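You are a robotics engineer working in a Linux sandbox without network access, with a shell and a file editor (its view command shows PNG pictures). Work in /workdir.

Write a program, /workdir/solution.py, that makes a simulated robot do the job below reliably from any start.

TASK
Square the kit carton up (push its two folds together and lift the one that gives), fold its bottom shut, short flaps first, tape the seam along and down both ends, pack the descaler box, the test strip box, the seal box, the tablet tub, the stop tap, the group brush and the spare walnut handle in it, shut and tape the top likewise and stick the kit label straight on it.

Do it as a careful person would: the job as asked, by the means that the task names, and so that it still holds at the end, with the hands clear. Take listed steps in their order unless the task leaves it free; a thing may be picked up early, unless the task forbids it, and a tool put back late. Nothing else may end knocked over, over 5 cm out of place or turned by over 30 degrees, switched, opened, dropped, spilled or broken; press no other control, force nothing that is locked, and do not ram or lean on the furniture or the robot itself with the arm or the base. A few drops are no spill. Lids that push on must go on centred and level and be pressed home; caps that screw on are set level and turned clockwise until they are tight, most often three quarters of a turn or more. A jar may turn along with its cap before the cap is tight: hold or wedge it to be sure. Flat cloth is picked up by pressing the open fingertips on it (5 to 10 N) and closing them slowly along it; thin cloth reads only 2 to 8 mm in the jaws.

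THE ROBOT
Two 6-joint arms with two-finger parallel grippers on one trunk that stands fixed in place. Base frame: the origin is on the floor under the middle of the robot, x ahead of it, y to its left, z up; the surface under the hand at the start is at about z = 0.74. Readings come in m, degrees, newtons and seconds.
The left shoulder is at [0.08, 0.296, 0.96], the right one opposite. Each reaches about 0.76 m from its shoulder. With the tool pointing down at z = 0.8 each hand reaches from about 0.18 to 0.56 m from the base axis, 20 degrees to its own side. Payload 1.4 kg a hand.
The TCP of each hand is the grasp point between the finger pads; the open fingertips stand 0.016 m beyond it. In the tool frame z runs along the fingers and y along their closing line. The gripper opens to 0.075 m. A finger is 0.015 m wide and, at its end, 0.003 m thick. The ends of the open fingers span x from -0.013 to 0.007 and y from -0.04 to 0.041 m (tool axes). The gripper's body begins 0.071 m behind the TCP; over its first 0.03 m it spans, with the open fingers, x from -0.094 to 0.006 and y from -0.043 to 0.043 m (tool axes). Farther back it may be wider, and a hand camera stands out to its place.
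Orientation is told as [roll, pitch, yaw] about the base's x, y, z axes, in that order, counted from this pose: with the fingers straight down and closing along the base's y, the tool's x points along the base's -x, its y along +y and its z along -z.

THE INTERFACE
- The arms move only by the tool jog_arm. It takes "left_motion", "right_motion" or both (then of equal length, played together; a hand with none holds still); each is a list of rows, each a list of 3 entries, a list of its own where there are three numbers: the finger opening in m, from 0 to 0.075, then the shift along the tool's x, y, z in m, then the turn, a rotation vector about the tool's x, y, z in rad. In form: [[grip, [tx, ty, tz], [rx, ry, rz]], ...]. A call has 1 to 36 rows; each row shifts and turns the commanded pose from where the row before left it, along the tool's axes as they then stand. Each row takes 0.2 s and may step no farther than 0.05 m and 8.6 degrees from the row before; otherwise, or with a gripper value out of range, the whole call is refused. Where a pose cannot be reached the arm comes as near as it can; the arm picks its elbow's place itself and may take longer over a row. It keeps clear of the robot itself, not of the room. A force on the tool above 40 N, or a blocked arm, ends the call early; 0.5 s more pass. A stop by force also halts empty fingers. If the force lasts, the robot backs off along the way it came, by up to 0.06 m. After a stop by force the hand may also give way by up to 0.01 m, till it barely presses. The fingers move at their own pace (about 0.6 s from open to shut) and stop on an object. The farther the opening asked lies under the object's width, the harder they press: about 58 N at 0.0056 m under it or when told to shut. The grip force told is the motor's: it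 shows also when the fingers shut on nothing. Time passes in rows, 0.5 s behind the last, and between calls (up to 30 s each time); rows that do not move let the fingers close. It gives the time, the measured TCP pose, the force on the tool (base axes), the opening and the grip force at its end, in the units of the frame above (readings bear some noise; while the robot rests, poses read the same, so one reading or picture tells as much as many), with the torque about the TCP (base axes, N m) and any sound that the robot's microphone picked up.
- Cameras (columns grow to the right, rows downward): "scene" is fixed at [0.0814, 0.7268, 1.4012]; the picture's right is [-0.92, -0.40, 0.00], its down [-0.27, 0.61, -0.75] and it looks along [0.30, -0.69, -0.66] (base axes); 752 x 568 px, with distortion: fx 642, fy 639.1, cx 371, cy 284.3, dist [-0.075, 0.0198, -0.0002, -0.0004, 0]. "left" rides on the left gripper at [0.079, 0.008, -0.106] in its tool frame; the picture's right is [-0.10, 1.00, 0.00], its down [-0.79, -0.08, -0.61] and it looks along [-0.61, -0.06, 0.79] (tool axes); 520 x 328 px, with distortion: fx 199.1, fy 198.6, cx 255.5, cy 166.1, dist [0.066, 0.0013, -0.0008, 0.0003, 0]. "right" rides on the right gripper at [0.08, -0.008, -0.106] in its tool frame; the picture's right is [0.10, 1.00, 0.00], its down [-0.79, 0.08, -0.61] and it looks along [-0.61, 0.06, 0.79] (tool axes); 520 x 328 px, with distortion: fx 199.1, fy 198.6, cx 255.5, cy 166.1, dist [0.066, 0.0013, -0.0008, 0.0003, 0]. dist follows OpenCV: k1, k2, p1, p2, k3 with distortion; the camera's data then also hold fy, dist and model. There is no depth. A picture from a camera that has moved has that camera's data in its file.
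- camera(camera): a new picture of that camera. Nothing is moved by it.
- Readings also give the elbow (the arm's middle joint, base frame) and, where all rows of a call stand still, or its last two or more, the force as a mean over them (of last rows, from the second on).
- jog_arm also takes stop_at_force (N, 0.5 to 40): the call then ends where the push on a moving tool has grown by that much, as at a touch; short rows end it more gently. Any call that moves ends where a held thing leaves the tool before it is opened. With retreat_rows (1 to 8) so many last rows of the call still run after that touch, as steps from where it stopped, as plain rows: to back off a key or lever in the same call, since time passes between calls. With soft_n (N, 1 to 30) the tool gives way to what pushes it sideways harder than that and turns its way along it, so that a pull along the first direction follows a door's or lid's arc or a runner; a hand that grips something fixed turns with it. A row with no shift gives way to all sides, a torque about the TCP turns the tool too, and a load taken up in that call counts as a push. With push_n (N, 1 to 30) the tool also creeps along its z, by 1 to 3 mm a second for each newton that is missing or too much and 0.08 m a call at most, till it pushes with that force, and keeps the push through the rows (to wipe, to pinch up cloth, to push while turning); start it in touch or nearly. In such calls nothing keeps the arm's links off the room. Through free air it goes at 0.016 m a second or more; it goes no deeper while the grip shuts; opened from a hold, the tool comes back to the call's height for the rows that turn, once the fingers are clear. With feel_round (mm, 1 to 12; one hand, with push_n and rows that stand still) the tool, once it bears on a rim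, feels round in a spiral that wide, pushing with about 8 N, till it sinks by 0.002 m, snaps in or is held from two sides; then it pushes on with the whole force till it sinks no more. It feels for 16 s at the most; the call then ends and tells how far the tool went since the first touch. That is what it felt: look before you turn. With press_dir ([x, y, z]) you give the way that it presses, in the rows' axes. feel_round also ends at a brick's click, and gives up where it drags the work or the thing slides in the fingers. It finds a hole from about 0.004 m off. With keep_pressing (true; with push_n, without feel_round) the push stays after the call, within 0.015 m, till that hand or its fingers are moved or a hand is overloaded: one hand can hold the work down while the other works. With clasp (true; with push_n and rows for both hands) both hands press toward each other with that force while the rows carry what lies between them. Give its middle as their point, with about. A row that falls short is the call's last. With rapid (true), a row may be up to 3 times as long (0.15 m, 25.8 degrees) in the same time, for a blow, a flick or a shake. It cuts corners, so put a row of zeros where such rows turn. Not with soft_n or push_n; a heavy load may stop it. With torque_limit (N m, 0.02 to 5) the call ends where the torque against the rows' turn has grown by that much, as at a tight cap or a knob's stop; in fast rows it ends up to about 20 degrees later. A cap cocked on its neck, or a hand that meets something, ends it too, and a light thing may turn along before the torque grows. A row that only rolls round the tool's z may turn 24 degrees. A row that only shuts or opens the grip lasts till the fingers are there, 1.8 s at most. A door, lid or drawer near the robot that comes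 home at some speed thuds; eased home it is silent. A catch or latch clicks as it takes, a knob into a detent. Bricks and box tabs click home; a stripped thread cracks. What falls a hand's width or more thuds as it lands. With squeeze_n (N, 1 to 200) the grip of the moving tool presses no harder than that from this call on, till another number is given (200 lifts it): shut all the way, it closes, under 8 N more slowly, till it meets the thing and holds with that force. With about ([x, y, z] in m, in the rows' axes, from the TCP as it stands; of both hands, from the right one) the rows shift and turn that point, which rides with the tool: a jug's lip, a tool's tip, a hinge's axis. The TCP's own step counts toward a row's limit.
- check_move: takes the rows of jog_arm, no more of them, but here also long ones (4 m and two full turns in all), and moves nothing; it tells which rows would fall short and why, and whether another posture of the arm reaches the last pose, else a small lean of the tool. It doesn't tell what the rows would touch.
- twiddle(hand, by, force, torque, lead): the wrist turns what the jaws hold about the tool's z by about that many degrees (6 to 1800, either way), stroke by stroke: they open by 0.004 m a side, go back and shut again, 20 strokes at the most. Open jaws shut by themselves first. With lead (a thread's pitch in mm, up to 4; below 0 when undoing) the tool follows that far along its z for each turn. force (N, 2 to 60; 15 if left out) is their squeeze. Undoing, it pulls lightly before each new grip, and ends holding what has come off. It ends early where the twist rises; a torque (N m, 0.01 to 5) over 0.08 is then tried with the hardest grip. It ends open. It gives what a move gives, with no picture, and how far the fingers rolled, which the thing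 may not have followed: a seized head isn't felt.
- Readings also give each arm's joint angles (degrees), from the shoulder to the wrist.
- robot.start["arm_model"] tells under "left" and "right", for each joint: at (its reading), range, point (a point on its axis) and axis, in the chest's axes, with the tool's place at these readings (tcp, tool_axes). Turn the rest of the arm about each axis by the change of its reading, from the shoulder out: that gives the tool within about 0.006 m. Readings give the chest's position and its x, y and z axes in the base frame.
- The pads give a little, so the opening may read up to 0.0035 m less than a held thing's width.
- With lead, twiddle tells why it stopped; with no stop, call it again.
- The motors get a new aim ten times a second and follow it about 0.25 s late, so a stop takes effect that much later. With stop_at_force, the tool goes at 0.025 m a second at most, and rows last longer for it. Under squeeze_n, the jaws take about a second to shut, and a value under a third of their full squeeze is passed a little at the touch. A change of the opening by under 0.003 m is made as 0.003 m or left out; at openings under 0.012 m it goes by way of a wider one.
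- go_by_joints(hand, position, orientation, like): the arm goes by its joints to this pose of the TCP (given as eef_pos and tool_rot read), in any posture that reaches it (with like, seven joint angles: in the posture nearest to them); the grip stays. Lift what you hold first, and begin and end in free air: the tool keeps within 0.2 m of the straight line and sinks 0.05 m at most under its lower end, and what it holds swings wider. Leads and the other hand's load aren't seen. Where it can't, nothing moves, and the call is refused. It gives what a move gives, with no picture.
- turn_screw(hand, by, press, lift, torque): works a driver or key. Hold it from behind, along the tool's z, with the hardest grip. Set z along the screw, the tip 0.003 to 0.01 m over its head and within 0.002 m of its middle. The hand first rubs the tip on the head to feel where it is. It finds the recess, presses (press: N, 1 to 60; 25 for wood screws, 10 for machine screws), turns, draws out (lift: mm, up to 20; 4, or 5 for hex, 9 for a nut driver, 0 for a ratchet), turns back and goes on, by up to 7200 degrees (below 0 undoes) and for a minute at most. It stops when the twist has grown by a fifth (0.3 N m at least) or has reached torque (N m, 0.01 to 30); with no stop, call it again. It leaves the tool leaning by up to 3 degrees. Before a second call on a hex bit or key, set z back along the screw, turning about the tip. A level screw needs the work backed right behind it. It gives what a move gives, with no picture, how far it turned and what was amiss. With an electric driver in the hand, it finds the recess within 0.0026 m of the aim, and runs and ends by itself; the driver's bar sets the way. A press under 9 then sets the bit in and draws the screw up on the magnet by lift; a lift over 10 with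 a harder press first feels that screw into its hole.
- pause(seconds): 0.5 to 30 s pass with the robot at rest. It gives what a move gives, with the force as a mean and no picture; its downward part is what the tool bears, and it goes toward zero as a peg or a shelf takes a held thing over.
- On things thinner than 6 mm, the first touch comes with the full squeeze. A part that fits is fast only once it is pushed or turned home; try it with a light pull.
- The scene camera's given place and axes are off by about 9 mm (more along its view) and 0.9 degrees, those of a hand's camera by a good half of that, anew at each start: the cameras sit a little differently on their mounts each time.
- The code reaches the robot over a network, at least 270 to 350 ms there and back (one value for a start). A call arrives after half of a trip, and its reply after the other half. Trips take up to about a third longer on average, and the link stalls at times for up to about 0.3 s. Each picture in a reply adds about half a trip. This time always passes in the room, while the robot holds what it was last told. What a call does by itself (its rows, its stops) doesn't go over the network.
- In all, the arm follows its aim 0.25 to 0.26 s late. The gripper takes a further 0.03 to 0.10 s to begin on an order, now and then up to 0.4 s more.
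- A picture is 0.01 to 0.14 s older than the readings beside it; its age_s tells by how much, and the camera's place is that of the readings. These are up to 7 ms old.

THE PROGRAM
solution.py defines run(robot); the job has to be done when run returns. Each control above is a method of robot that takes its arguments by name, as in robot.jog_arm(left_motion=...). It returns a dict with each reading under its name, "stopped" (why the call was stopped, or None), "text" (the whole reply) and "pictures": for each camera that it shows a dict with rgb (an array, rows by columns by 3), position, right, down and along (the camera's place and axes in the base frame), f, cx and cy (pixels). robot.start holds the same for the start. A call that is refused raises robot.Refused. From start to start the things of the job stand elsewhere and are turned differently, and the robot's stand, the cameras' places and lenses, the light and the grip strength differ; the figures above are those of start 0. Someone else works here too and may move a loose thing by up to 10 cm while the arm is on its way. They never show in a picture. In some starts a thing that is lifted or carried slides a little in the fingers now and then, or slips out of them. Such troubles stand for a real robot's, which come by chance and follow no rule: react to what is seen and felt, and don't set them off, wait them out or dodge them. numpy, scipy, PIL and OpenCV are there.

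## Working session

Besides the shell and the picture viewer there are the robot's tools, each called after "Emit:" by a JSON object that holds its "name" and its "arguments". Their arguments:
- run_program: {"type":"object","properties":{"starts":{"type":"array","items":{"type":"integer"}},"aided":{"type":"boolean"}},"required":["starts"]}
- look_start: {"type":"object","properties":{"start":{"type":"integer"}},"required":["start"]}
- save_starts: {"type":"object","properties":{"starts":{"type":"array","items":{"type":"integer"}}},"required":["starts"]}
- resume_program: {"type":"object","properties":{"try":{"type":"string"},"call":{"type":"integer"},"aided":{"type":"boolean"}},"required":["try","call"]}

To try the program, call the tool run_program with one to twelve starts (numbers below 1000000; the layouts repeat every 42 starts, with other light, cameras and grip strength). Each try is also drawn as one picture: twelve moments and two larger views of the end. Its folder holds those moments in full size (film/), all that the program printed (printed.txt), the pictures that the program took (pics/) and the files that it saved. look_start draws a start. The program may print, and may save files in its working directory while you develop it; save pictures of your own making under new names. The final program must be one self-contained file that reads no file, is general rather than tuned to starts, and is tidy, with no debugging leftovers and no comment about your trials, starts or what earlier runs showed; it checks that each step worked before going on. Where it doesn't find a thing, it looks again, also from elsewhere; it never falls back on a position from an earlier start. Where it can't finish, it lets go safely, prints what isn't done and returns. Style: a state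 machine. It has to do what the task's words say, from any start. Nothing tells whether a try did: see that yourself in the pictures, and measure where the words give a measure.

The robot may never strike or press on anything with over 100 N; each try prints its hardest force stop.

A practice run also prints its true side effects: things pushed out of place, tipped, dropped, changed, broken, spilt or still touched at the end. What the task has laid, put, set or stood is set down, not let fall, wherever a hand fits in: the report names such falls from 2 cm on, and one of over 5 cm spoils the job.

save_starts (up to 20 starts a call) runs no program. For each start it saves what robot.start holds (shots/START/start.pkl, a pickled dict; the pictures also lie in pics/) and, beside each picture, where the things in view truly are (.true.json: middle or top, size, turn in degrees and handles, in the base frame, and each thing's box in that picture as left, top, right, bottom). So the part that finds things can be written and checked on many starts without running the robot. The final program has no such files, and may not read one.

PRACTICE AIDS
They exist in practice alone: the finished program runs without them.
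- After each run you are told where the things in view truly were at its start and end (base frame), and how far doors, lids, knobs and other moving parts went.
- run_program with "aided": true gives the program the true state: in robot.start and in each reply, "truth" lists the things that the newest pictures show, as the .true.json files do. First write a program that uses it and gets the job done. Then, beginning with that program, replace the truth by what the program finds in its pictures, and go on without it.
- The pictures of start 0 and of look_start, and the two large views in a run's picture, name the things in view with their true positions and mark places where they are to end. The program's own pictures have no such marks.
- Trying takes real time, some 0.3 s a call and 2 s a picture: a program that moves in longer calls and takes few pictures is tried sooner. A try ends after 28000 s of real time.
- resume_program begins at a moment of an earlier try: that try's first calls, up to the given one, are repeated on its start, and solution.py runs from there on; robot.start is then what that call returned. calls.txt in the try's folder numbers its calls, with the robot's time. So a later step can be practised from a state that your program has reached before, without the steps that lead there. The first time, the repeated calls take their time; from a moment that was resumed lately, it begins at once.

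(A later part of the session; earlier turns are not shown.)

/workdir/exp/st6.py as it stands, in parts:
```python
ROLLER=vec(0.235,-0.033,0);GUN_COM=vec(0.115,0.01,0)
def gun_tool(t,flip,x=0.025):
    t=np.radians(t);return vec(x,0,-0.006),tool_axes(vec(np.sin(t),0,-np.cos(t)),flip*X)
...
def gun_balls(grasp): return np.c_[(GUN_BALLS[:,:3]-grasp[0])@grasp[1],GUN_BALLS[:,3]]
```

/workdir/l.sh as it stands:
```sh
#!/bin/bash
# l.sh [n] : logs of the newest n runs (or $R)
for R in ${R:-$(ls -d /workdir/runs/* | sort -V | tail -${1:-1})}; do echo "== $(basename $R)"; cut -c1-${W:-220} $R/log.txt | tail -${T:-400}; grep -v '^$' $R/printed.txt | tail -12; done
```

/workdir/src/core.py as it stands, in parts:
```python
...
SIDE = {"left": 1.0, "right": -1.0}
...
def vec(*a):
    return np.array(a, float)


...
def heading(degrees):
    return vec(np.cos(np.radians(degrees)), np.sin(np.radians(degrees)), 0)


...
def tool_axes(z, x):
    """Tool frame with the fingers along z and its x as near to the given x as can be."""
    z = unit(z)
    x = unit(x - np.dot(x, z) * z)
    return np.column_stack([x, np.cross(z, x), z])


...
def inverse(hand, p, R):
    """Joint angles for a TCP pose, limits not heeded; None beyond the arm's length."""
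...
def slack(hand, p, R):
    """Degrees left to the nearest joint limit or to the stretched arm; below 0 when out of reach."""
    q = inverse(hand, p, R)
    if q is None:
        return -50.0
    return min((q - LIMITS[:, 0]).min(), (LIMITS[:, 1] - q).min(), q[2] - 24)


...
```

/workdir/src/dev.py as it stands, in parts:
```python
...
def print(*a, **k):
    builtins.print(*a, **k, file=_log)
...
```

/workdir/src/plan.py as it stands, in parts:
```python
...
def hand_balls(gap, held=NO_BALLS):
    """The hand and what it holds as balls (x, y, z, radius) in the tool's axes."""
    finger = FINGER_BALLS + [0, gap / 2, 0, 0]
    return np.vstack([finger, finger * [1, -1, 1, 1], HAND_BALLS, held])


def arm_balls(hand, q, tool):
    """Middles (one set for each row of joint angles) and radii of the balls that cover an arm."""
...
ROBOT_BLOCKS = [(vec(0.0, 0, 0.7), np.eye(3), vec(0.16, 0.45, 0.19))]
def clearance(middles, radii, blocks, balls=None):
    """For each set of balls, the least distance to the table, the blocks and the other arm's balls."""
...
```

```bash
cd /workdir; cat exp/st1.py exp/st2.py exp/st3.py exp/st4.py exp/st5.py exp/st6.py exp/e36.py
```

```text
TABLE=0.74
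def frame(rig):
    c,yw=front(rig);c[2]=TABLE;u=heading(yw);return c,u,np.cross(Z,u)
def tip_pose(tip,z,x):
    z=unit(z);return tip-0.016*z,tool_axes(z,x)
def both(rig,A,B,n=None,**o):
    n=n or max(len(line(rig.aim['left'],A)),len(line(rig.aim['right'],B)))
    return rig.play({'left':line(rig.aim['left'],A,count=n),'right':line(rig.aim['right'],B,count=n)},**o)
def square(rig,side=-1):
    c,u,w=frame(rig)
    o=side*w
    if side<0: pin=lambda tip:tip_pose(tip,-Z-np.tan(np.radians(25))*o+np.tan(np.radians(15))*u,-u)
    else: pin=lambda tip:tip_pose(tip,-Z-np.tan(np.radians(6))*o+np.tan(np.radians(30))*u,-w)
    G=0.075
    def fork(tip,p):
        a=np.radians(p);z=-np.cos(a)*u-np.sin(a)*Z;up=-np.sin(a)*u+np.cos(a)*Z
        return tip_pose(tip+G/2*up,z,-w)
    rig.grip={'left':0.0,'right':G}
    E=c-0.03*u+0.137*o;R0=c+0.305*u+0.04*o;P0=E+0.012*o
    rig.swing(left=pin(P0+0.05*Z),right=fork(R0+0.06*Z,68))
    both(rig,loaded('left',pin(P0),(P0,-2*Z)),fork(R0-0.002*Z,68),8);show(rig,'table');z0=rig.pose('left')[0][2]
    rig.move('left',pin(P0+0.025*Z))
    dz=z0-pin(P0)[0][2];cmd=P0+(dz+0.006)*Z
    for k in range(4):
        rig.move('left',pin(cmd-k*0.007*o),step=0.004);h=rig.pose('left')[0][2]-z0;show(rig,f'h {h:.4f}',['left'])
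        cmd[2]+=0.7*(0.007-h)
    P1=cmd-0.021*o;P1[2]=0.744+dz
    rig.move('left',loaded('left',pin(P1),(P1,-7*Z)),step=0.004);show(rig,f"pinned {rig.pose('left')[0][2]-z0:.4f}",['left'])
    rig.picture('scene');parts(rig)
    c,u,w=frame(rig);o=side*w
    e=lambda th:np.cos(np.radians(th))*u+np.sin(np.radians(th))*Z
    p=68
    def B(th,H,V,Wc=0,d=None,at=0.04):
        if d is None: d=np.interp(th,[10,60],[0.007,0.018])
        tip=c+0.12*u+0.004*Z+at*o+0.17*e(th)+0.004*e(th-90)-d*e(max(th,p))
        return loaded('right',fork(tip,p),(tip,-H*u+V*Z+Wc*H*o))
    B1=lambda th,k=1:B(th,k*np.interp(th,[2,25,60],[3.5,4,3.8]),k*np.interp(th,[2,25,60],[1,0.6,-0.3]),0.45)
    rig.move('right',B1(2),step=0.008);show(rig,'touch',['right'])
    t=2
    for top in (30,62):
        rig.move('right',*[B1(th) for th in np.linspace(t,top,11)[1:]]);show(rig,f'top {top}');parts(rig);t=top
    rig.robot.pause(seconds=10)
    rig.move('right',*[B1(th,np.interp(th,[15,60],[0.1,0.8])) for th in np.arange(60,5,-5)]);parts(rig)
    q,R=rig.aim['right'];rig.move('right',(q+0.03*u,R));parts(rig)
    stop=lambda tip:tip_pose(tip,-np.cos(np.radians(33))*Z+np.sin(np.radians(33))*u,-w)
    q,R=rig.pose('left')
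    rig.move('left',(q+0.003*Z,R),(q+0.04*Z+0.005*o,R),step=0.015);parts(rig)
    rig.picture('scene');c,u,w=frame(rig);S=c-0.12*u+0.001*Z;t=theta(rig)
    rig.move('left',(q+0.04*Z+0.005*o-0.14*u,R),stop(S-0.025*u+0.05*Z),stop(S-0.025*u));show(rig,'by fold');parts(rig)
    A=lambda H:loaded('left',stop(S),(S,-2*Z+H*u))
    dd=lambda th:np.interp(th,[10,60,90,135],[0.016,0.022,0.024,0.034])
    q,R=B(t,0,0,0,dd(t),0);rig.move('right',(q+0.025*u,R))
    both(rig,A(2),B(t,2,0,0,dd(t),0),6);show(rig,'stop');parts(rig)
    Hs=lambda th:np.interp(th,[15,45,60,90,110,135],[8,6.5,5.5,3.5,2,1])
    Vs=lambda th:np.interp(th,[15,45,60,90,100,120,135],[0,-1.5,-2,-4,-6,-5,-4])
    both(rig,A(8),B(t,8,0,0,dd(t),0),6);show(rig,'H8');parts(rig)
    for top in (25,40,60,80,100):
        T=np.linspace(t,top,8)[1:]
        rig.play({'left':[A(Hs(th)) for th in T],'right':[B(th,Hs(th),Vs(th),0,dd(th),0) for th in T]});show(rig,f'top {top}');parts(rig);t=top
    rig.picture('scene')
    rig.move('left',stop(S-0.04*u+0.04*Z),stop(S-0.14*u+0.14*Z));parts(rig)
    for top in (118,136):
        rig.move('right',*[B(th,Hs(th),Vs(th),0,dd(th),0) for th in np.arange(t,top+.1,3.)]);show(rig,f'top {top}');parts(rig);t=top
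    rig.picture('scene')
    rig.robot.pause(seconds=10)
    rig.move('right',*[B(th,0,np.interp(th,[95,130],[3,-2]),0,dd(th),0) for th in np.arange(135,84,-5)]);parts(rig)
    q,R=rig.aim['right'];rig.move('right',(q+0.05*u+0.05*Z,R));parts(rig)
    rig.picture('scene')
def clasp_pose(h,c,u,phi,gap,force=0,gam=73,cam=1):
    s=SIDE[h];g=np.radians(gam);w=np.cross(Z,u)
    d=turn(-u,phi)@w
    tip=c-s*(0.122+gap)*u
    P=tip_pose(tip,np.cos(g)*d+s*np.sin(g)*u,cam*s*u)
    return loaded(h,P,(tip,force*s*u+(0.5*Z if force else 0*Z)))
def quarter(rig,c,u,down,fore,spread,to=vec(0.36,0,0)):
    """c: middle of the walls; down, fore: how far the carton reaches below and ahead of it"""
    rig.grip={h:spread for h in HANDS}
    p0=37
    rig.swing(**{h:(clasp_pose(h,c+0.08*Z,u,p0+15,0.06)) for h in HANDS})
    both(rig,*[clasp_pose(h,c,u,p0,0.03) for h in HANDS])
    both(rig,*[clasp_pose(h,c,u,p0,0,4) for h in HANDS],n=8);show(rig,'clasp');parts(rig);rig.picture('scene')
    path={h:[] for h in HANDS};y0=bearing(u)
    steps=[(0,0.01),(0,0.025)]+[(a,0.03) for a in np.arange(5,90.1,5)]+[(90,0.02),(90,0.01),(90,0.003),(90,-0.003)]
    for a,lift in steps:
        k=a/90;m=c+k*(to-c);m[2]=TABLE+down*np.cos(np.radians(a))+fore*np.sin(np.radians(a))+lift
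        uu=heading(y0+k*(-90-y0))
        for h in HANDS: path[h].append(clasp_pose(h,m,uu,p0+a,0,4))
    rig.play({h:path[h][:11] for h in HANDS});show(rig,'half');parts(rig);rig.picture('scene')
    rig.play({h:path[h][11:] for h in HANDS});show(rig,'down');parts(rig)
    m[2]+=0.003
    both(rig,*[clasp_pose(h,m,uu,p0+90,0.04) for h in HANDS],n=6);parts(rig);rig.picture('scene')
    both(rig,*[clasp_pose(h,m+0.1*Z,uu,p0+45,0.06) for h in HANDS])
def wallz(rig):
    T=truth(rig);return [T[n]['centre'][2] for n in('kit carton left wall','kit carton right wall') if n in T]
def tilt(rig):
    T=truth(rig);return T['kit carton']['tilt'] if 'kit carton' in T else None
def quarter(rig,c,u,down,fore,back,up=0.0,to=vec(0.36,0,0),p0=37,dp=90,F=4,gam=74):
    """c: middle of the walls; down, fore: how far the carton reaches below and ahead of it; hold `back` behind it"""
    rig.grip={h:0.0 for h in HANDS};w=np.cross(Z,u)
    cp=lambda h,*a:clasp_pose(h,*a,gam=gam)
    c=c-back*w+up*Z;fore+=back;down+=up
    rig.swing(**{h:(cp(h,c+0.1*Z,u,p0+15,0.05)) for h in HANDS})
    both(rig,*[cp(h,c,u,p0,0.025) for h in HANDS])
    both(rig,*[cp(h,c,u,p0,0,F) for h in HANDS],n=8);show(rig,'clasp');parts(rig);rig.picture('scene')
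    y0=bearing(u)
    steps=[(0,0.005)]+[(a,0.012) for a in np.arange(5,90.1,5)]+[(90,0.012),(90,0.006),(90,0.0),(90,-0.005)]
    path={h:[] for h in HANDS}
    for a,lift in steps:
        k=a/90;m=c+k*(to-c);m[2]=TABLE+down*np.cos(np.radians(a))+fore*np.sin(np.radians(a))+lift
        uu=heading(y0+k*(-90-y0))
        for h in HANDS: path[h].append(cp(h,m,uu,p0+k*dp,0,F))
    for i,j in ((0,4),(4,7),(7,10),(10,13),(13,16),(16,19),(19,99)):
        rig.play({h:path[h][i:j] for h in HANDS});show(rig,f'a {steps[:j][-1]}');parts(rig)
        if j==10: rig.picture('scene')
    m[2]+=0.003
    both(rig,*[cp(h,m,uu,p0+dp,0.04) for h in HANDS],n=6);parts(rig);rig.picture('scene')
    both(rig,*[cp(h,m+0.05*Z,uu,p0+dp/2,0.08) for h in HANDS])
def box(rig):
    """middle of the walls, long axis (to the right), from truth"""
    T=truth(rig)
    if 'kit carton left wall' in T and 'kit carton right wall' in T:
        a,b=T['kit carton left wall']['centre'],T['kit carton right wall']['centre']
        u=unit(vec(*b)-vec(*a));u=u if u[1]<0 else -u
        return (vec(*a)+vec(*b))/2,u,np.cross(Z,u)
    t=T['kit carton'];u=heading(t['yaw']);u=u if u[1]<0 else -u;w=np.cross(Z,u)
    return vec(*t['centre'])+0.087*w,u,w
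def dump(rig):
    for t in truth(rig).values():
        if 'carton' in t['name'] or 'tape' in t['name']: print({k:v for k,v in t.items() if k not in('box','shut_open','moves','handles')})
def find_gun(rig):
    rig.swing(right=lookat('right',vec(0.42,-0.45,0.76),0.3,-20,65));rig.picture('right')
    g=truth(rig)['blue tape gun'];return g,turn(Z,g['yaw']),vec(*g['handles'][0])
def long_pose(h,top,u,phi,F=0,r=0.07,dz=0,out=0):
    w=np.cross(Z,u);s=SIDE[h];i=-s*w;a=np.radians(phi)
    along=np.interp(phi,[30,50,75],[0,0.02,0.06])
    tip=top-(0.087+out)*i+r*(np.cos(a)*Z+np.sin(a)*i)+0.002*(np.sin(a)*Z-np.cos(a)*i)+dz*Z-s*along*u
    if h=='left': p,R=tip_pose(tip,-Z+0.8*u,-w);p=p-0.006*R[:,0]
    else: p,R=tip_pose(tip,-Z-0.8*u+0.8*w,-w);p=p+np.interp(phi,[0,60],[0.008,0])*R[:,0]
    return loaded(h,(p,R),(tip,F*(np.cos(a)*i-np.sin(a)*Z)))
def flap_axes(i,d,lam,kap):
    """fingers down, closing along i; leaning to point along i by lam and along d by kap"""
    return turn(np.cross(i,Z),lam)@turn(np.cross(d,Z),kap)@tool_axes(-Z,-d)
def away(h,p,d): return d if d@(p-arm_base(h))>0 else -d
def pinch_square(rig,goal,az,kap=20):
    c,u,w=box(rig);th=theta(rig)
    def G(h,c,u,shear,dz=0,out=0):
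        uu=turn(Z,shear)@u;s=SIDE[h]
        return c+(0.047+0.086-0.02+dz)*Z-s*(0.122+out)*u,flap_axes(s*uu,np.cross(Z,uu),0,kap)
    rig.grip={h:0.045 for h in HANDS};sh=th-90
    rig.swing(**{h:G(h,c,u,sh,0.055,0.1) for h in HANDS})
    both(rig,*[G(h,c,u,sh,0.055) for h in HANDS])
    both(rig,*[G(h,c,u,sh) for h in HANDS]);show(rig,'down');parts(rig)
    rig.play({h:[G(h,c,u,sh)+(0.0,)] for h in HANDS},squeeze_n=30);show(rig,'pinch');parts(rig)
    a0=bearing(u);goal=vec(goal[0],goal[1],c[2])
    rig.play({h:[G(h,c+k*(goal-c),heading(a0+k*(az-180-a0)),sh*(1-k)) for k in np.linspace(0,1,10)] for h in HANDS});show(rig,'sq');parts(rig)
    c=goal;u=heading(az-180);sh=0
    for k in range(2):
        sh+=90-theta(rig);both(rig,*[G(h,c,u,sh) for h in HANDS],n=2);show(rig,f'sq {sh}');parts(rig)
    rig.play({h:[G(h,c,u,sh)+(0.045,)] for h in HANDS});parts(rig)
def pad_pose(h,top,i,half,d,phi,F,G,lam,kap,r=0.06,dz=0,out=0,along=0):
    a=np.radians(phi)
    tip=top-(half+out)*i+r*(np.cos(a)*Z+np.sin(a)*i)+0.002*(np.sin(a)*Z-np.cos(a)*i)+dz*Z+along*d
    R=flap_axes(i,d,lam,kap);y=R[:,1]*np.sign(R[:,1]@i)
    return loaded(h,(tip+G/2*y-0.016*R[:,2],R),(tip,F*(np.cos(a)*i-np.sin(a)*Z)))
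def fold_short(rig,kap=20):
    c,u,w=box(rig);top=c+0.047*Z;G=0.045
    P=lambda h,phi,F=0,**k:pad_pose(h,top,SIDE[h]*u,0.122,w,phi,F,G,np.interp(phi,[0,60,90],[15,22,25]),kap,**k)
    both(rig,*[P(h,0,out=0.012) for h in HANDS]);show(rig,'ready');parts(rig)
    t=0;Ff=lambda a:np.interp(a,[0,15],[1,5.5])
    for goal,k,hold in ((15,1,0),(45,1,0),(90,1,0),(135,1,3),(70,0,0)):
        A=np.linspace(t,goal,int(abs(goal-t)/6)+2)[1:];t=goal
        rig.play({h:[P(h,a,F=k*Ff(a)) for a in A] for h in HANDS});show(rig,f'phi {goal}');parts(rig)
        if hold: rig.picture('scene');rig.robot.pause(seconds=hold)
    both(rig,*[P(h,70,dz=0.09,out=0.05) for h in HANDS]);parts(rig)
def long_pose(h,top,u,phi,F=0,dz=0,out=0):
    w=np.cross(Z,u);s=SIDE[h];i=-s*w;a=np.radians(phi)
    along=np.interp(phi,[40,60,85],[0,0.015,0.04]);r=np.interp(phi,[30,90],[0.062,0.055])
    tip=top-(0.087+out)*i+r*(np.cos(a)*Z+np.sin(a)*i)+0.002*(np.sin(a)*Z-np.cos(a)*i)+dz*Z-s*along*u
    z=-Z+0.5*i+0.7*u if h=='left' else -Z+1.0*i-0.3*u
    P=tip_pose(tip,z,-X)
    return loaded(h,P,(tip,F*(np.cos(a)*i-np.sin(a)*Z)))
def fold_long(rig,hold=1):
    c,u,w=box(rig);top=c+0.051*Z
    P=lambda h,*a,**k:long_pose(h,top,u,*a,**k)
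    rig.grip={h:0.0 for h in HANDS}
    rig.swing(**{h:P(h,0,dz=0.06,out=0.035) for h in HANDS})
    both(rig,*[P(h,0,out=0.03) for h in HANDS]);show(rig,'ready');parts(rig)
    t=0;Ff=lambda a:np.interp(a,[0,15],[1,7.5])
    for goal,k,hold in ((0,1,0),(15,1,0),(30,1,0),(50,1,0),(70,1,0),(90,1,hold),(35,0,0)):
        A=np.linspace(t,goal,int(abs(goal-t)/6)+2)[1:];t=goal
        rig.play({h:[P(h,a,F=k*Ff(a)) for a in A] for h in HANDS});show(rig,f'phi {goal}');parts(rig)
        if hold: rig.picture('scene');rig.robot.pause(seconds=hold)
    both(rig,*[P(h,35,dz=0.04,out=0.05) for h in HANDS]);parts(rig)
def pinch_fold(h,top,i,half,d,phi,V=0,kap=25,dz=0,depth=0.03,more=0):
    a=np.radians(phi)
    R=flap_axes(i,d,-phi-more,kap)
    tip=top-half*i+(0.086-depth)*(np.cos(a)*Z+np.sin(a)*i)+dz*Z
    return loaded(h,(tip-0.016*R[:,2],R),(tip,-V*Z))
def press_pose(h,top,i,half,d,phi,V=0,kap=25,dz=0,r=0.064,G=0.075,along=0):
    a=np.radians(phi);R=flap_axes(i,d,0,kap)
    tip=top-half*i+r*(np.cos(a)*Z+np.sin(a)*i)+0.002*(np.sin(a)*Z-np.cos(a)*i)+dz*Z+along*d
    return loaded(h,(tip+G/2*i-0.016*R[:,2],R),(tip,-V*Z))
def fold_long(rig):
    for s in (1,-1):
        rig.picture('scene');c,u,w=box(rig);top=c+0.051*Z;i=s*w
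        P=lambda *a,**k:pinch_fold('left',top,i,0.087,u,*a,**k)
        rig.grip['left']=0.045
        rig.swing(left=P(0,0,dz=0.06));rig.move('left',P(0,0),step=0.015)
        rig.set_grip('left',0,squeeze_n=200);rig.move('left',P(0,5))
        rig.play({'left':[P(a,5,more=min(a,5)) for a in np.arange(5,51,5)]});show(rig,'pinched',['left']);parts(rig)
        robot=rig.robot;robot.pause(seconds=2)
        rig.play({'left':[P(a,2) for a in (45,40,35,30,25)]})
        rig.set_grip('left',0.04);rig.move('left',P(25,0,depth=-0.03));rig.picture('scene');parts(rig)
        c,u,w=box(rig);top=c+0.051*Z;i=s*w
        Q=lambda *a,**k:press_pose('left',top,i,0.087,u,*a,**k)
        rig.grip['left']=0.075
        rig.move('left',Q(25,dz=0.05),Q(22,dz=0.005),step=0.02);parts(rig)
        for A in ((30,35,40),(45,50,55,60),(68,76,84,90)):
            rig.play({'left':[Q(a,np.interp(a,[25,60,90],[0,3,5 if s>0 else 11])) for a in A]});show(rig,f'press {A[-1]}',['left']);parts(rig)
        rig.picture('scene');robot.pause(seconds=2)
        rig.move('left',Q(70,dz=0.01),Q(70,dz=0.09));parts(rig)
ROLLER=vec(0.235,-0.033,0);GUN_COM=vec(0.115,0.01,0)
def gun_tool(t,flip,x=0.025):
    t=np.radians(t);return vec(x,0,-0.006),tool_axes(vec(np.sin(t),0,-np.cos(t)),flip*X)
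def flat_gun(hp,yaw,grasp,dz=0,load=0):
    G=turn(Z,yaw);return loaded('right',(hp+G@grasp[0]+dz*Z,G@grasp[1]),(hp+G@GUN_COM+dz*Z,load*Z))
def regrasp(rig,yaw2=65,t2=20):
    g,G,hp=find_gun(rig);yaw=g['yaw'];A=gun_tool(20,-1);B=gun_tool(t2,1)
    rig.grip['right']=0.06
    rig.swing(right=flat_gun(hp,yaw,A,0.08));rig.move('right',flat_gun(hp,yaw,A),step=0.015)
    rig.set_grip('right',0,squeeze_n=200);show(rig,'grip',['right'])
    rig.move('right',flat_gun(hp,yaw,A,0.0,4),flat_gun(hp,yaw,A,0.025,4),step=0.01)
    rig.move('right',*[flat_gun(hp,y,A,0.025,4) for y in np.linspace(yaw,yaw2,10)])
    rig.move('right',flat_gun(hp,yaw2,A,0.0,4),flat_gun(hp,yaw2,A),step=0.01);show(rig,'set',['right'])
    rig.set_grip('right',0.06);rig.move('right',flat_gun(hp,yaw2,A,0.09))
    rig.swing(right=flat_gun(hp,yaw2,B,0.09));rig.picture('right');g=truth(rig)['blue tape gun'];print(g)
    hp=vec(*g['handles'][0]);yaw2=g['yaw']
    rig.move('right',flat_gun(hp,yaw2,B),step=0.015)
    rig.set_grip('right',0);show(rig,'grip',['right'])
    rig.move('right',flat_gun(hp,yaw2,B,0.0,4),flat_gun(hp,yaw2,B,0.05,4),step=0.01)
    return B
def gun_pose(grasp,p,alpha,v,F=0*Z):
    """roller centre at p, handle raised by alpha over the way of travel v; F is what the roller exerts"""
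    a=np.radians(alpha);xg=-(np.cos(a)*v+np.sin(a)*Z);zg=np.cross(Z,v)
    G=np.column_stack([xg,np.cross(zg,xg),zg])
    return loaded('right',(p+G@(grasp[0]-ROLLER),G@grasp[1]),(p+G@(GUN_COM-ROLLER),4*Z),(p,F))
def gun_rep(rig,grasp,tag,o,v):
    p,R=rig.pose('right');G=R@grasp[1].T;r=p+G@(ROLLER-grasp[0])-o;w=np.cross(Z,v)
    g=truth(rig).get('blue tape gun')
    print(f"{tag}: roller v{r@v:.3f} w{r@w:.3f} z{r[2]:.3f} alpha {np.degrees(np.arctan2(-G[2,0],-G[:,0]@v)):.0f} zg.z {G[2,2]:.2f} F{rig.force('right').round(0)} g{rig.gap('right')*1000:.0f}",rig.last['stopped'] or '',*[f"{k}={v}" for k,v in rig.last.items() if 'sound' in k or 'heard' in k])
def hold_pose(top,u,at,V,dz=0,kap=20):
    R=flap_axes(np.cross(Z,u),u,0,kap);tip=top+at*u+dz*Z
    return loaded('left',(tip-0.016*R[:,2],R),(tip,-V*Z))
def hold_flaps(rig,top,u,at=-0.075):
    rig.grip['left']=0.06
    rig.swing(left=hold_pose(top,u,at,0,0.08))
    rig.move('left',hold_pose(top,u,at,0,0.04),hold_pose(top,u,at,6,0.02),hold_pose(top,u,at,14),step=0.01);show(rig,'hold',['left']);parts(rig)
def true_roller(rig,grasp):
    g=truth(rig).get('blue tape gun')
    if not g or not g.get('handles'): return None
    p,R=rig.pose('right');G=R@grasp[1].T;hp=vec(*g['handles'][0]);a=unit(G@vec(0.0937,0.0177,0));b=unit(vec(*g['centre'])-hp)
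    k=np.cross(a,b);G=Rot.from_rotvec(k).as_matrix()@G
    return hp+G@ROLLER
class Stroke:
    def __init__(s,rig,grasp,o,v):
        s.rig,s.grasp,s.o,s.v=rig,grasp,o,v;s.A=np.array([v,np.cross(Z,v),Z]);s.off=np.zeros(3);s.heard=[]
    def at(s):
        p,R=s.rig.pose('right');return s.A@(p+R@s.grasp[1].T@(ROLLER-s.grasp[0])-s.o)
    def go(s,a,z,al,H=0,V=0,free=None,gain=0.6):
        want=vec(a,0,z)
        s.rig.move('right',gun_pose(s.grasp,s.o+(want+s.off)@s.A,al,s.v,H*s.v-V*Z),step=0.012,turn_step=5)
        e=want-s.at()
        if free is not None: e[free]=0;s.off[free]*=0.5
        s.off=np.clip(s.off+gain*e,-0.04,0.04)
        p,R=s.rig.pose('right');G=R@s.grasp[1].T
        print(f"  want {a*1000:.0f},{z*1000:.0f} a{al:.0f} H{H:.0f} V{V:.0f} at {(s.at()*1000).round().astype(int)} a{np.degrees(np.arctan2(-G[2,0],-G[:,0]@s.v)):.0f} off {(s.off*1000).round().astype(int)}",s.rig.last['stopped'] or '',s.rig.last.get('heard') or '',*(truth(s.rig).get('kit carton',{}).get('centre',[])))
        return s.at()
GUN_BALLS=np.array([[x,0,0,0.018] for x in (-0.05,-0.02,0.01,0.04)]+[[0.075,0.005,0,0.036],[0.135,0.027,0,0.06],[0.19,-0.018,0,0.036],[0.228,-0.024,0,0.034]])
def gun_balls(grasp): return np.c_[(GUN_BALLS[:,:3]-grasp[0])@grasp[1],GUN_BALLS[:,3]]
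def run(robot):
    rig=Rig(robot);rig.picture('scene');c,u,w=box(rig);top=c+0.053*Z;v=-u;B=gun_tool(20,1);rig.grip['right']=0
    rig.held['right']=gun_balls(B);rig.blocks['carton']=block(c,bearing(u),(0.25,0.18),top[2]+0.05)
    S=Stroke(rig,B,top.copy(),v);d=true_roller(rig,B)-(S.o+S.at()@S.A);print('true-read',S.A@d)
    hold_flaps(rig,top,u,-0.085);rig.blocks['carton']=block(c,bearing(u),(0.25,0.18),top[2])
    S.o=top-d;r=0.0115;e=-0.122-r
    for k in range(3): S.go(e-0.025,-0.045,100)
    S.go(e-0.01,-0.045,100);S.go(e,-0.045,100,2,0,0);e=S.go(e,-0.045,100,5,0,0)[0]
    for z in (-0.035,-0.025,-0.017,-0.01,-0.004): S.go(e,z,100,5,0,0)
    for a,z,H,V in ((0.002,0.003,4.5,1),(0.006,0.008,3,2.5),(0.014,0.0115,1.5,4),(0.024,r,0,5),(0.035,r,0,6)): S.go(e+a,z,100-a*200,H,V,2 if a>0.01 else 0)
    for a in np.arange(e+0.05,-0.035,0.015): S.go(a,r,np.interp(a,[e+0.05,-0.04],[91,86]),0,6,2)
    rig.picture('scene');rig.picture('left')
    p,R=rig.pose('left');rig.move('left',(p+0.01*Z,R),(p+0.035*Z+0.03*v,R),step=0.02);parts(rig)
    rig.swing(left=(vec(0.35,0.45,1.0),DOWN));rig.picture('scene');parts(rig)
    for a in np.arange(-0.03,0.111,0.014): S.go(a,r,np.interp(a,[-0.04,0.11],[86,35]),0,6,2)
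    rig.picture('scene');parts(rig)
    rig.grip['left']=0.06;rig.swing(left=hold_pose(top,u,0.07,0,0.04));rig.move('left',hold_pose(top,u,0.07,0,0.0),hold_pose(top,u,0.07,14),step=0.01);show(rig,'hold');rig.picture('scene')
    e=0.122+r
    for a,z,H,V in ((0.118,r,0,5),(0.126,0.01,-1.5,4),(0.131,0.006,-3,2.5),(e,0,-4.5,1)): S.go(a,z,30,H,V,2 if a<0.13 else 0)
    for z in (-0.01,-0.02,-0.03,-0.04,-0.05): S.go(e,z,30,-5,0,0)
    rig.picture('scene')
    for al in (38,46,54,62,70):
        S.go(e+max(0,0.0314*np.cos(np.radians(112.5-al))-r),-0.05,al,-5,0,0)
        if 'snap' in str(rig.last.get('heard')): break
    S.go(e+0.04,-0.05,al);rig.picture('scene');parts(rig)
```

```bash
cd /workdir; printf "core.py\nplan.py\nmotion.py\n" > src/ORDER; ./mk.sh exp/st1.py exp/st3.py exp/st4.py exp/st5.py exp/st6.py exp/e36.py; cat exp/e27.py exp/e32.py
```

```text
def fold_short(rig,kap=12,top_goal=150):
    c,u,w=box(rig);top=c+0.047*Z;G=0.045;rig.grip={h:G for h in HANDS}
    P=lambda h,phi,F=0,**k:pad_pose(h,top,SIDE[h]*u,0.120,w,phi,F,G,np.interp(phi,[0,60,90,120,150],[15,22,22,15,5]),kap,along=np.interp(phi,[0,45],[0,-0.028]),**k)
    both(rig,*[P(h,0,out=0.012) for h in HANDS]);show(rig,'ready');parts(rig)
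    t=0;Ff=lambda a:np.interp(a,[0,15,90,150],[1,5.5,5.5,8.5])
    for goal,k,hold in ((15,1,0),(45,1,0),(90,1,0),(120,1,0),(135,1,0),(top_goal,1,4),(75,0,0)):
        A=np.linspace(t,goal,int(abs(goal-t)/6)+2)[1:];t=goal
        rig.play({h:[P(h,a,F=k*Ff(a)) for a in A] for h in HANDS});show(rig,f'phi {goal}');parts(rig)
        if hold: rig.picture('scene');rig.last=rig.robot.pause(seconds=hold);parts(rig)
    both(rig,*[P(h,70,dz=0.06,out=0.04) for h in HANDS]);parts(rig)
def run(robot):
    rig=Rig(robot);rig.picture('scene')
    fold_short(rig);rig.picture('scene')
    fold_long(rig,4);rig.picture('scene')
def long_pose(h,top,u,phi,dz=0,out=0,F=0):
    w=np.cross(Z,u);s=SIDE[h];i=-s*w;a=np.radians(phi)
    along=np.interp(phi,[35,55,85],[0.0,0.025,0.05]);r=np.interp(phi,[30,90],[0.068,0.06])
    tip=top-(0.087+out)*i+r*(np.cos(a)*Z+np.sin(a)*i)+0.002*(np.sin(a)*Z-np.cos(a)*i)+dz*Z-s*along*u
    z=-Z+0.5*i+0.6*u if h=='left' else -Z+0.7*i-0.4*u
    return loaded(h,tip_pose(tip,z,-X),(tip,F*(np.cos(a)*i-np.sin(a)*Z)))
def finish_long(rig,hold=2):
    c,u,w=box(rig);top=c+0.051*Z
    P=lambda h,*a,**k:long_pose(h,top,u,*a,**k)
    rig.grip={h:0.0 for h in HANDS}
    rig.swing(**{h:P(h,20,dz=0.05,out=0.025) for h in HANDS})
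    both(rig,*[P(h,20,out=0.015) for h in HANDS]);show(rig,'ready');parts(rig)
    t=20
    for goal in (30,45,60,75,92):
        A=np.linspace(t,goal,int(abs(goal-t)/5)+1)[1:];t=goal
        rig.play({h:[P(h,a,F=np.interp(a,[25,50,90],[0,4,6])) for a in A] for h in HANDS});show(rig,f'phi {goal}');parts(rig)
    rig.picture('scene');rig.robot.pause(seconds=hold)
    rig.play({h:[P(h,a) for a in (80,70,60,50)] for h in HANDS})
    both(rig,*[P(h,50,dz=0.05,out=0.06) for h in HANDS]);parts(rig)
def run(robot):
    rig=Rig(robot);rig.picture('scene')
    rig.swing(right=(vec(0.3,-0.25,1.03),turn(Y,-20)@DOWN))
    finish_long(rig);rig.picture('scene')
```

Emit:
{"name": "resume_program", "arguments": {"try": "runs/058_start14", "call": 149, "aided": true}}

```text
start 14: the program ran to its end; ended at 368 s after 59 calls; force stops 0; side effects: wk gun is still touched; picture: runs/062_start14/film.png
truly, at the start (base frame, m): kit carton middle [0.415, -0.025, 0.742], turned -90.0 degrees; descaler box middle [0.626, 0.173, 0.757], turned 66.0 degrees; kit carton inside top [0.37, -0.025, 0.828], turned -90.0 degrees; test strip box middle [0.344, 0.323, 0.751], turned -66.0 degrees; seal box middle [0.538, 0.19, 0.753], turned -97.0 degrees; tablet tub middle [0.43, 0.33, 0.759], turned 130.0 degrees; stop tap middle [0.59, 0.268, 0.758], turned 49.0 degrees; group brush middle [0.644, 0.07, 0.755], turned -170.0 degrees; spare walnut handle middle [0.637, -0.099, 0.754], turned 162.0 degrees; kit label middle [0.645, -0.25, 0.815], turned -90.0 degrees; kit carton back bottom flap middle [0.321, -0.195, 0.752], turned to 0.0 degrees (shut 90.0, open 0.0); kit carton front bottom flap middle [0.321, -0.025, 0.742], turned to 0.0 degrees (shut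 90.0, open 0.0); kit carton left bottom flap middle [0.325, 0.01, 0.749], turned to 0.0 degrees (shut 90.0, open 0.0); kit carton right bottom flap middle [0.325, -0.23, 0.745], turned to -0.0 degrees (shut 90.0, open 0.0); kit carton back wall middle [0.415, -0.195, 0.752], turned to 178.0 degrees (shut 90.0, open 0.0); kit carton left wall middle [0.415, 0.01, 0.749], turned to 2.0 degrees (shut 90.0, open 0.0)
truly, at the end (base frame, m): kit carton middle [0.255, 0.252, 0.876], turned -85.0 degrees; descaler box middle [0.626, 0.173, 0.757], turned 66.0 degrees; seal box middle [0.54, 0.21, 0.753], turned -94.0 degrees; tablet tub middle [0.453, 0.336, 0.765], turned 121.0 degrees; stop tap middle [0.59, 0.268, 0.758], turned 49.0 degrees; group brush middle [0.644, 0.07, 0.755], turned -170.0 degrees; spare walnut handle middle [0.637, -0.099, 0.754], turned 162.0 degrees; kit label middle [0.645, -0.25, 0.815], turned -90.0 degrees; blue tape gun middle [0.243, 0.14, 1.03], turned -36.0 degrees; kit carton front bottom flap middle [0.29, 0.255, 0.953], turned to 53.5 degrees (shut 90.0, open 0.0); kit carton right bottom flap middle [0.35, 0.177, 0.919], turned to 96.1 degrees (shut 90.0, open 0.0); kit carton back bottom flap middle [0.395, 0.257, 0.954], turned to 51.6 degrees (shut 90.0, open 0.0); kit carton right wall middle [0.352, 0.135, 0.876], turned to 87.7 degrees (shut 90.0, open 0.0); kit carton back wall middle [0.429, 0.26, 0.876], turned to 92.3 degrees (shut 90.0, open 0.0); kit carton right top flap middle [0.352, 0.134, 0.787], turned to -0.0 degrees (shut 90.0, open 0.0); kit carton left bottom flap middle [0.334, 0.334, 0.92], turned to 94.5 degrees (shut 90.0, open 0.0)
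truly, parts that move: kit carton back bottom flap turns from 90 (shut) to 0 (open) degrees: 0 at the start, 0 to 90.4 on the way, 51.6 at the end; kit carton front bottom flap turns from 90 (shut) to 0 (open) degrees: 0 at the start, 0 to 90.4 on the way, 53.5 at the end; kit carton left bottom flap turns from 90 (shut) to 0 (open) degrees: 0 at the start, 0 to 94.6 on the way, 94.5 at the end; kit carton right bottom flap turns from 90 (shut) to 0 (open) degrees: -0 at the start, -0 to 96.3 on the way, 96.1 at the end; kit carton back wall turns from 90 (shut) to 0 (open) degrees: 178 at the start, 92.2 to 178 on the way, 92.3 at the end; kit carton left wall turns from 90 (shut) to 0 (open) degrees: 2 at the start, 2 to 88.5 on the way, 87.7 at the end; kit carton left top flap turns from 90 (shut) to 0 (open) degrees: 0.8 at the start, 0.8 to 0.9 on the way, 0.9 at the end; kit carton right wall turns from 90 (shut) to 0 (open) degrees: 88.5 at the start, 87.7 to 88.5 on the way, 87.7 at the end
```

```bash
cd /workdir; ./l.sh
```

```text
== 062_start14
true-read [-0.0034 -0.0082 -0.0058]
295.3 hold | l [0.307 0.064 0.949] off[ 25 -22  37] 10d F[ 0 -2 19] g60 
   C[0.302, -0.062, 0.876] y-48 t90 th=87.7 bb=90 fb=90 lb=95 
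  want -158,-45 a100 H0 V0 at [-171  -18  -21] a97 off [  8  11 -14]   0.302 -0.061 0.876
  want -158,-45 a100 H0 V0 at [-164   -9  -38] a97 off [ 11  16 -18]   0.302 -0.061 0.876
  want -158,-45 a100 H0 V0 at [-161   -4  -42] a97 off [ 13  19 -20]   0.302 -0.061 0.876
  want -144,-45 a100 H0 V0 at [-145   -1  -46] a97 off [ 14  19 -20]   0.302 -0.061 0.876
  want -134,-45 a100 H2 V0 at [-133    1  -45] a97 off [  7  19 -20]   0.302 -0.061 0.876
  want -134,-45 a100 H5 V0 at [-129    3  -44] a99 off [  4  17 -20]  rip 0.302 -0.061 0.877
  want -129,-35 a100 H5 V0 at [-126    3  -37] a99 off [  2  15 -19]   0.299 -0.059 0.879
  want -129,-25 a100 H5 V0 at [-122    5  -28] a99 off [  1  11 -17]   0.297 -0.056 0.882
  want -129,-17 a100 H5 V0 at [-120    3  -17] a100 off [  0   9 -18]   0.296 -0.055 0.883
  want -129,-10 a100 H5 V0 at [-116    3  -10] a100 off [  0   8 -18]   0.294 -0.053 0.885
  want -129,-4 a100 H5 V0 at [-114    3   -3] a100 off [  0   6 -18]   0.293 -0.052 0.886
  want -127,3 a100 H4 V1 at [-113    3   -2] a100 off [  0   4 -15]   0.292 -0.051 0.887
  want -123,8 a99 H3 V2 at [-115    3   -2] a98 off [  0   2 -10]   0.292 -0.051 0.886
  want -115,12 a97 H2 V4 at [-116    9   -6] a96 off [ 0 -4 -5]   0.293 -0.051 0.886
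  want -105,12 a95 H0 V5 at [-121    7   -8] a92 off [10 -8 -2]   0.296 -0.054 0.883
  want -94,12 a93 H0 V6 at [-118    8  -12] a87 off [ 24 -13  -1]   0.297 -0.055 0.883
  want -79,12 a91 H0 V6 at [-112    7  -10] a83 off [ 40 -17  -1]   0.296 -0.054 0.883
  want -64,12 a89 H0 V6 at [-95   6 -10] a78 off [ 40 -20   0]   0.286 -0.044 0.892
  want -49,12 a87 H0 V6 at [-87   5  -9] a75 off [ 40 -23   0]   0.282 -0.04 0.895
   C[0.255, -0.009, 0.876] y-47 t90 th=87.8 bb=59 fb=65 lb=94 rb=96 
   C[0.291, 0.11, 0.876] y-75 t90 th=88.5 bb=52 fb=53 lb=94 rb=96 
  want -30,12 a83 H0 V6 at [ -5  11 -24] a78 off [ 25 -30   0]   0.291 0.11 0.876
  want -16,12 a78 H0 V6 at [ -5   4 -24] a73 off [ 19 -33   0]   0.291 0.11 0.876
  want -2,12 a73 H0 V6 at [ -1  -5 -19] a68 off [ 18 -30   0]   0.29 0.122 0.876
  want 12,12 a68 H0 V6 at [ 13  -6 -18] a63 off [ 17 -26   0]   0.284 0.139 0.876
  want 26,12 a64 H0 V6 at [ 28 -10 -15] a58 off [ 17 -20   0]   0.278 0.159 0.876
  want 40,12 a59 H0 V6 at [ 44 -11 -14] a54 off [ 14 -13   0]   0.272 0.177 0.876
  want 54,12 a54 H0 V6 at [ 60 -11 -14] a50 off [11 -7  0]   0.267 0.195 0.876
  want 68,12 a49 H0 V6 at [ 74 -10 -15] a46 off [7 0 0]   0.262 0.211 0.876
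  want 82,12 a45 H0 V6 at [ 92 -12 -16] a43 off [1 7 0]   0.259 0.228 0.876
  want 96,12 a40 H0 V6 at [100  -8 -17] a39 off [-2 12  0]   0.257 0.235 0.876
  want 110,12 a35 H0 V6 at [114  -7 -20] a35 off [-4 16  0]   0.255 0.251 0.876
   C[0.255, 0.251, 0.876] y-85 t90 th=87.7 bb=52 fb=54 lb=94 rb=96 
!! ['left hand out of reach, approached as far as the arm can: row 12 (row 12: the arm would meet the other arm; short by 0.022 m and 2.0 degrees)']
!! ['left hand out of reach, approached as far as the arm can: row 1 (row 1: the arm would meet the other arm; short by 0.009 m and 1.0 degrees)']
348.9 hold | l [0.474 0.117 0.996] off[0 0 0] 0d F[-2  2 -1] g60 | r [0.176 0.176 1.06 ] off[  2 -16 -28] 8d F[-2 -9 -5] g22 
!! ['right hand out of reach, approached as far as the arm can: row 2 (row 2: the arm would meet the other arm; short by 0.006 m and 2.0 degrees)']
  want 118,12 a30 H0 V5 at [94 16 -8] a30 off [10  6  0]   0.255 0.251 0.876
!! ['right hand out of reach, approached as far as the arm can: row 1 (row 1: the arm would meet the other arm; short by 0.012 m and 1.0 degrees)']
  want 126,10 a30 H-2 V4 at [94 16 -7] a30 off [30 -4  0]   0.255 0.251 0.876
!! ['right hand out of reach, approached as far as the arm can: row 1 (row 1: the arm would meet the other arm; short by 0.011 m and 2.0 degrees)']
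  want 131,6 a30 H-3 V2 at [94 16 -7] a30 off [ 15 -13   8]   0.255 0.251 0.876
!! ['right hand out of reach, approached as far as the arm can: row 1 (row 1: the arm would meet the other arm; short by 0.01 m and 3.0 degrees)']
  want 134,0 a30 H-4 V1 at [94 16 -7] a30 off [  7 -23  13]   0.255 0.251 0.876
!! ['right hand out of reach, approached as far as the arm can: row 1 (row 1: the arm would meet the other arm; short by 0.01 m and 3.0 degrees)']
  want 134,-10 a30 H-5 V0 at [94 16 -7] a30 off [  4 -33  11]   0.255 0.251 0.876
!! ['right hand out of reach, approached as far as the arm can: row 1 (row 1: the arm would meet the other arm; short by 0.011 m and 3.0 degrees)']
  want 134,-20 a30 H-5 V0 at [94 16 -7] a30 off [  2 -40   3]   0.255 0.251 0.876
!! ['right hand out of reach, approached as far as the arm can: row 1 (row 1: the arm would meet the other arm; short by 0.012 m and 3.0 degrees)']
  want 134,-30 a30 H-5 V0 at [94 16 -7] a30 off [  1 -40 -10]   0.255 0.251 0.876
!! ['right hand out of reach, approached as far as the arm can: row 1 (row 1: the arm would meet the other arm; short by 0.011 m and 2.0 degrees)']
  want 134,-40 a30 H-5 V0 at [94 16 -7] a30 off [  0 -40 -30]   0.255 0.251 0.876
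!! ['right hand out of reach, approached as far as the arm can: row 1 (row 1: the arm would meet the other arm; short by 0.011 m and 2.0 degrees)']
  want 134,-50 a30 H-5 V0 at [94 16 -7] a30 off [  0 -40 -40]   0.255 0.251 0.876
!! ['right hand out of reach, approached as far as the arm can: row 1 (row 1: the arm would meet the other arm; short by 0.011 m and 1.0 degrees)']
  want 134,-50 a38 H-5 V0 at [94 16 -7] a30 off [  0 -40 -40]   0.255 0.251 0.876
!! ['right hand out of reach, approached as far as the arm can: row 1 (row 1: the arm would meet the other arm; short by 0.011 m and 1.0 degrees)']
  want 135,-50 a46 H-5 V0 at [94 16 -7] a30 off [  0 -40 -40]   0.255 0.251 0.876
!! ['right hand out of reach, approached as far as the arm can: row 1 (row 1: the arm would meet the other arm; short by 0.011 m and 2.0 degrees)']
  want 138,-50 a54 H-5 V0 at [94 16 -7] a30 off [  0 -40 -40]   0.255 0.251 0.876
!! ['right hand out of reach, approached as far as the arm can: row 1 (row 1: the arm would meet the other arm; short by 0.011 m and 2.0 degrees)']
  want 142,-50 a62 H-5 V0 at [94 16 -7] a30 off [  0 -40 -40]   0.255 0.251 0.876
!! ['right hand out of reach, approached as far as the arm can: row 3 (row 3: the arm would meet the other arm; short by 0.007 m and 2.0 degrees)']
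  want 145,-50 a70 H-5 V0 at [104   5 -24] a35 off [  0 -40 -40]   0.255 0.252 0.876
!! ['right hand out of reach, approached as far as the arm can: row 1 (row 1: the arm would meet the other arm; short by 0.01 m and 5.0 degrees)']
  want 174,-50 a70 H0 V0 at [104   5 -24] a35 off [ 40 -40 -40]   0.255 0.252 0.876
   C[0.255, 0.252, 0.876] y-85 t90 th=87.7 bb=52 fb=54 lb=94 rb=96 
```

```bash
cd /workdir
cat > tmp/search.py <<'E'
import sys;sys.path.insert(0,'.')
exec(open('src/core.py').read());exec(open('src/plan.py').read())
exec(open('exp/st4.py').read());exec(open('exp/st6.py').read())
np.set_printoptions(suppress=True,linewidth=200,precision=3)
def gp(grasp,p,alpha,v):
    a=np.radians(alpha);xg=-(np.cos(a)*v+np.sin(a)*Z);zg=np.cross(Z,v)
    G=np.column_stack([xg,np.cross(zg,xg),zg]);return p+G@(grasp[0]-ROLLER),G@grasp[1]
def stroke(B,top,v):
    e=0.134
    S=[(-e-0.02,-0.05,100),(-e,0,100),(-0.09,0.012,90),(-0.03,0.012,72),(0.03,0.012,55),(0.09,0.012,42),(e,0,35),(e,-0.05,35),(e+0.01,-0.05,62)]
    return [gp(B,top+a*v+z*Z,al,v) for a,z,al in S]
res=[]
for zt in (0.929,0.845):
  res=[]
  for flip in (1,-1):
   for t in (0,20,35):
    B=gun_tool(t,flip);hb=hand_balls(0.022,gun_balls(B))
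    for az in range(120,191,10):
     v=heading(az);w=-np.cross(Z,v)
     for cx in np.arange(0.34,0.53,0.03):
      for cy in np.arange(-0.2,0.11,0.04):
        top=vec(cx,cy,zt);P=stroke(B,top,v)
        sl=min(slack('right',*p) for p in P)
        if sl<5: continue
        q=np.array([inverse('right',*p) for p in P]);m,r=arm_balls('right',q,hb)
        c0=clearance(m,r,ROBOT_BLOCKS).min()
        if c0<0.01: continue
        best=(-1,)
        for at in (-0.06,0,0.06):
         for lean in (10,25,40):
          for kap in (-30,0,30):
           for xs in (1,-1):
            z=-Z-np.tan(np.radians(lean))*w-np.tan(np.radians(kap))*v
            R=tool_axes(z,xs*w);pose=(top+at*v+0.06*w-0.016*R[:,2],R)
            s=slack('left',*pose)
            if s<8: continue
            ml,rl=arm_balls('left',inverse('left',*pose),hand_balls(0.0))
            c=clearance(m[2:],r,[],(ml[0],rl)).min()
            if c>best[0]: best=(c,at,lean,kap,xs,s)
        res.append((min(sl/1000*2,c0,best[0]),flip,t,az,cx,cy,sl,c0,*best))
  res.sort(reverse=True);print('top',zt)
  seen={}
  for r in res:
    k=r[1:4];seen[k]=seen.get(k,0)+1
    if seen[k]<=2 and r[0]>0.005: print(np.array(r))
E
time python3 tmp/search.py
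```

```text
top 0.929
[  0.005   1.     35.    150.      0.34   -0.04    7.416   0.012   0.005   0.     40.      0.     -1.     18.317]
[  0.005   1.     20.    160.      0.37    0.04    5.517   0.028   0.005   0.     40.      0.     -1.     19.472]
[  0.005   1.     20.    160.      0.37    0.     10.001   0.028   0.005   0.     40.      0.     -1.     23.741]
[  0.005   1.     20.    150.      0.37    0.     31.495   0.039   0.005   0.     40.      0.     -1.      9.741]
[  0.005   1.     20.    150.      0.37   -0.04   30.208   0.039   0.005   0.     40.      0.     -1.     12.117]
[  0.005   1.      0.    170.      0.43   -0.04    6.4     0.065   0.005   0.     40.      0.     -1.     17.538]
[  0.005   1.      0.    170.      0.4     0.04   19.842   0.049   0.005   0.     40.      0.     -1.     28.33 ]
[  0.005   1.      0.    160.      0.43    0.     24.298   0.069   0.005   0.     40.      0.     -1.     12.425]
[  0.005   1.      0.    160.      0.43   -0.04   16.321   0.069   0.005   0.     40.      0.     -1.     15.158]
[  0.005   1.      0.    150.      0.37    0.     32.339   0.039   0.005   0.     40.      0.     -1.      9.741]
[  0.005   1.      0.    150.      0.37   -0.16    7.817   0.039   0.005   0.     40.      0.     -1.     11.722]
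[  0.005   1.     35.    150.      0.34    0.      7.363   0.012   0.005   0.     40.      0.     -1.     15.385]
[  0.005   1.      0.    180.      0.37    0.04    9.341   0.019   0.005   0.     40.      0.     -1.     16.27 ]
top 0.845
[  0.005   1.      0.    160.      0.46    0.08   12.393   0.016   0.005   0.     40.      0.     -1.     12.949]
[  0.005   1.      0.    160.      0.46    0.04    7.239   0.016   0.005   0.     40.      0.     -1.     16.831]
real	0m11.732s
user	0m11.040s
sys	0m0.239s
```

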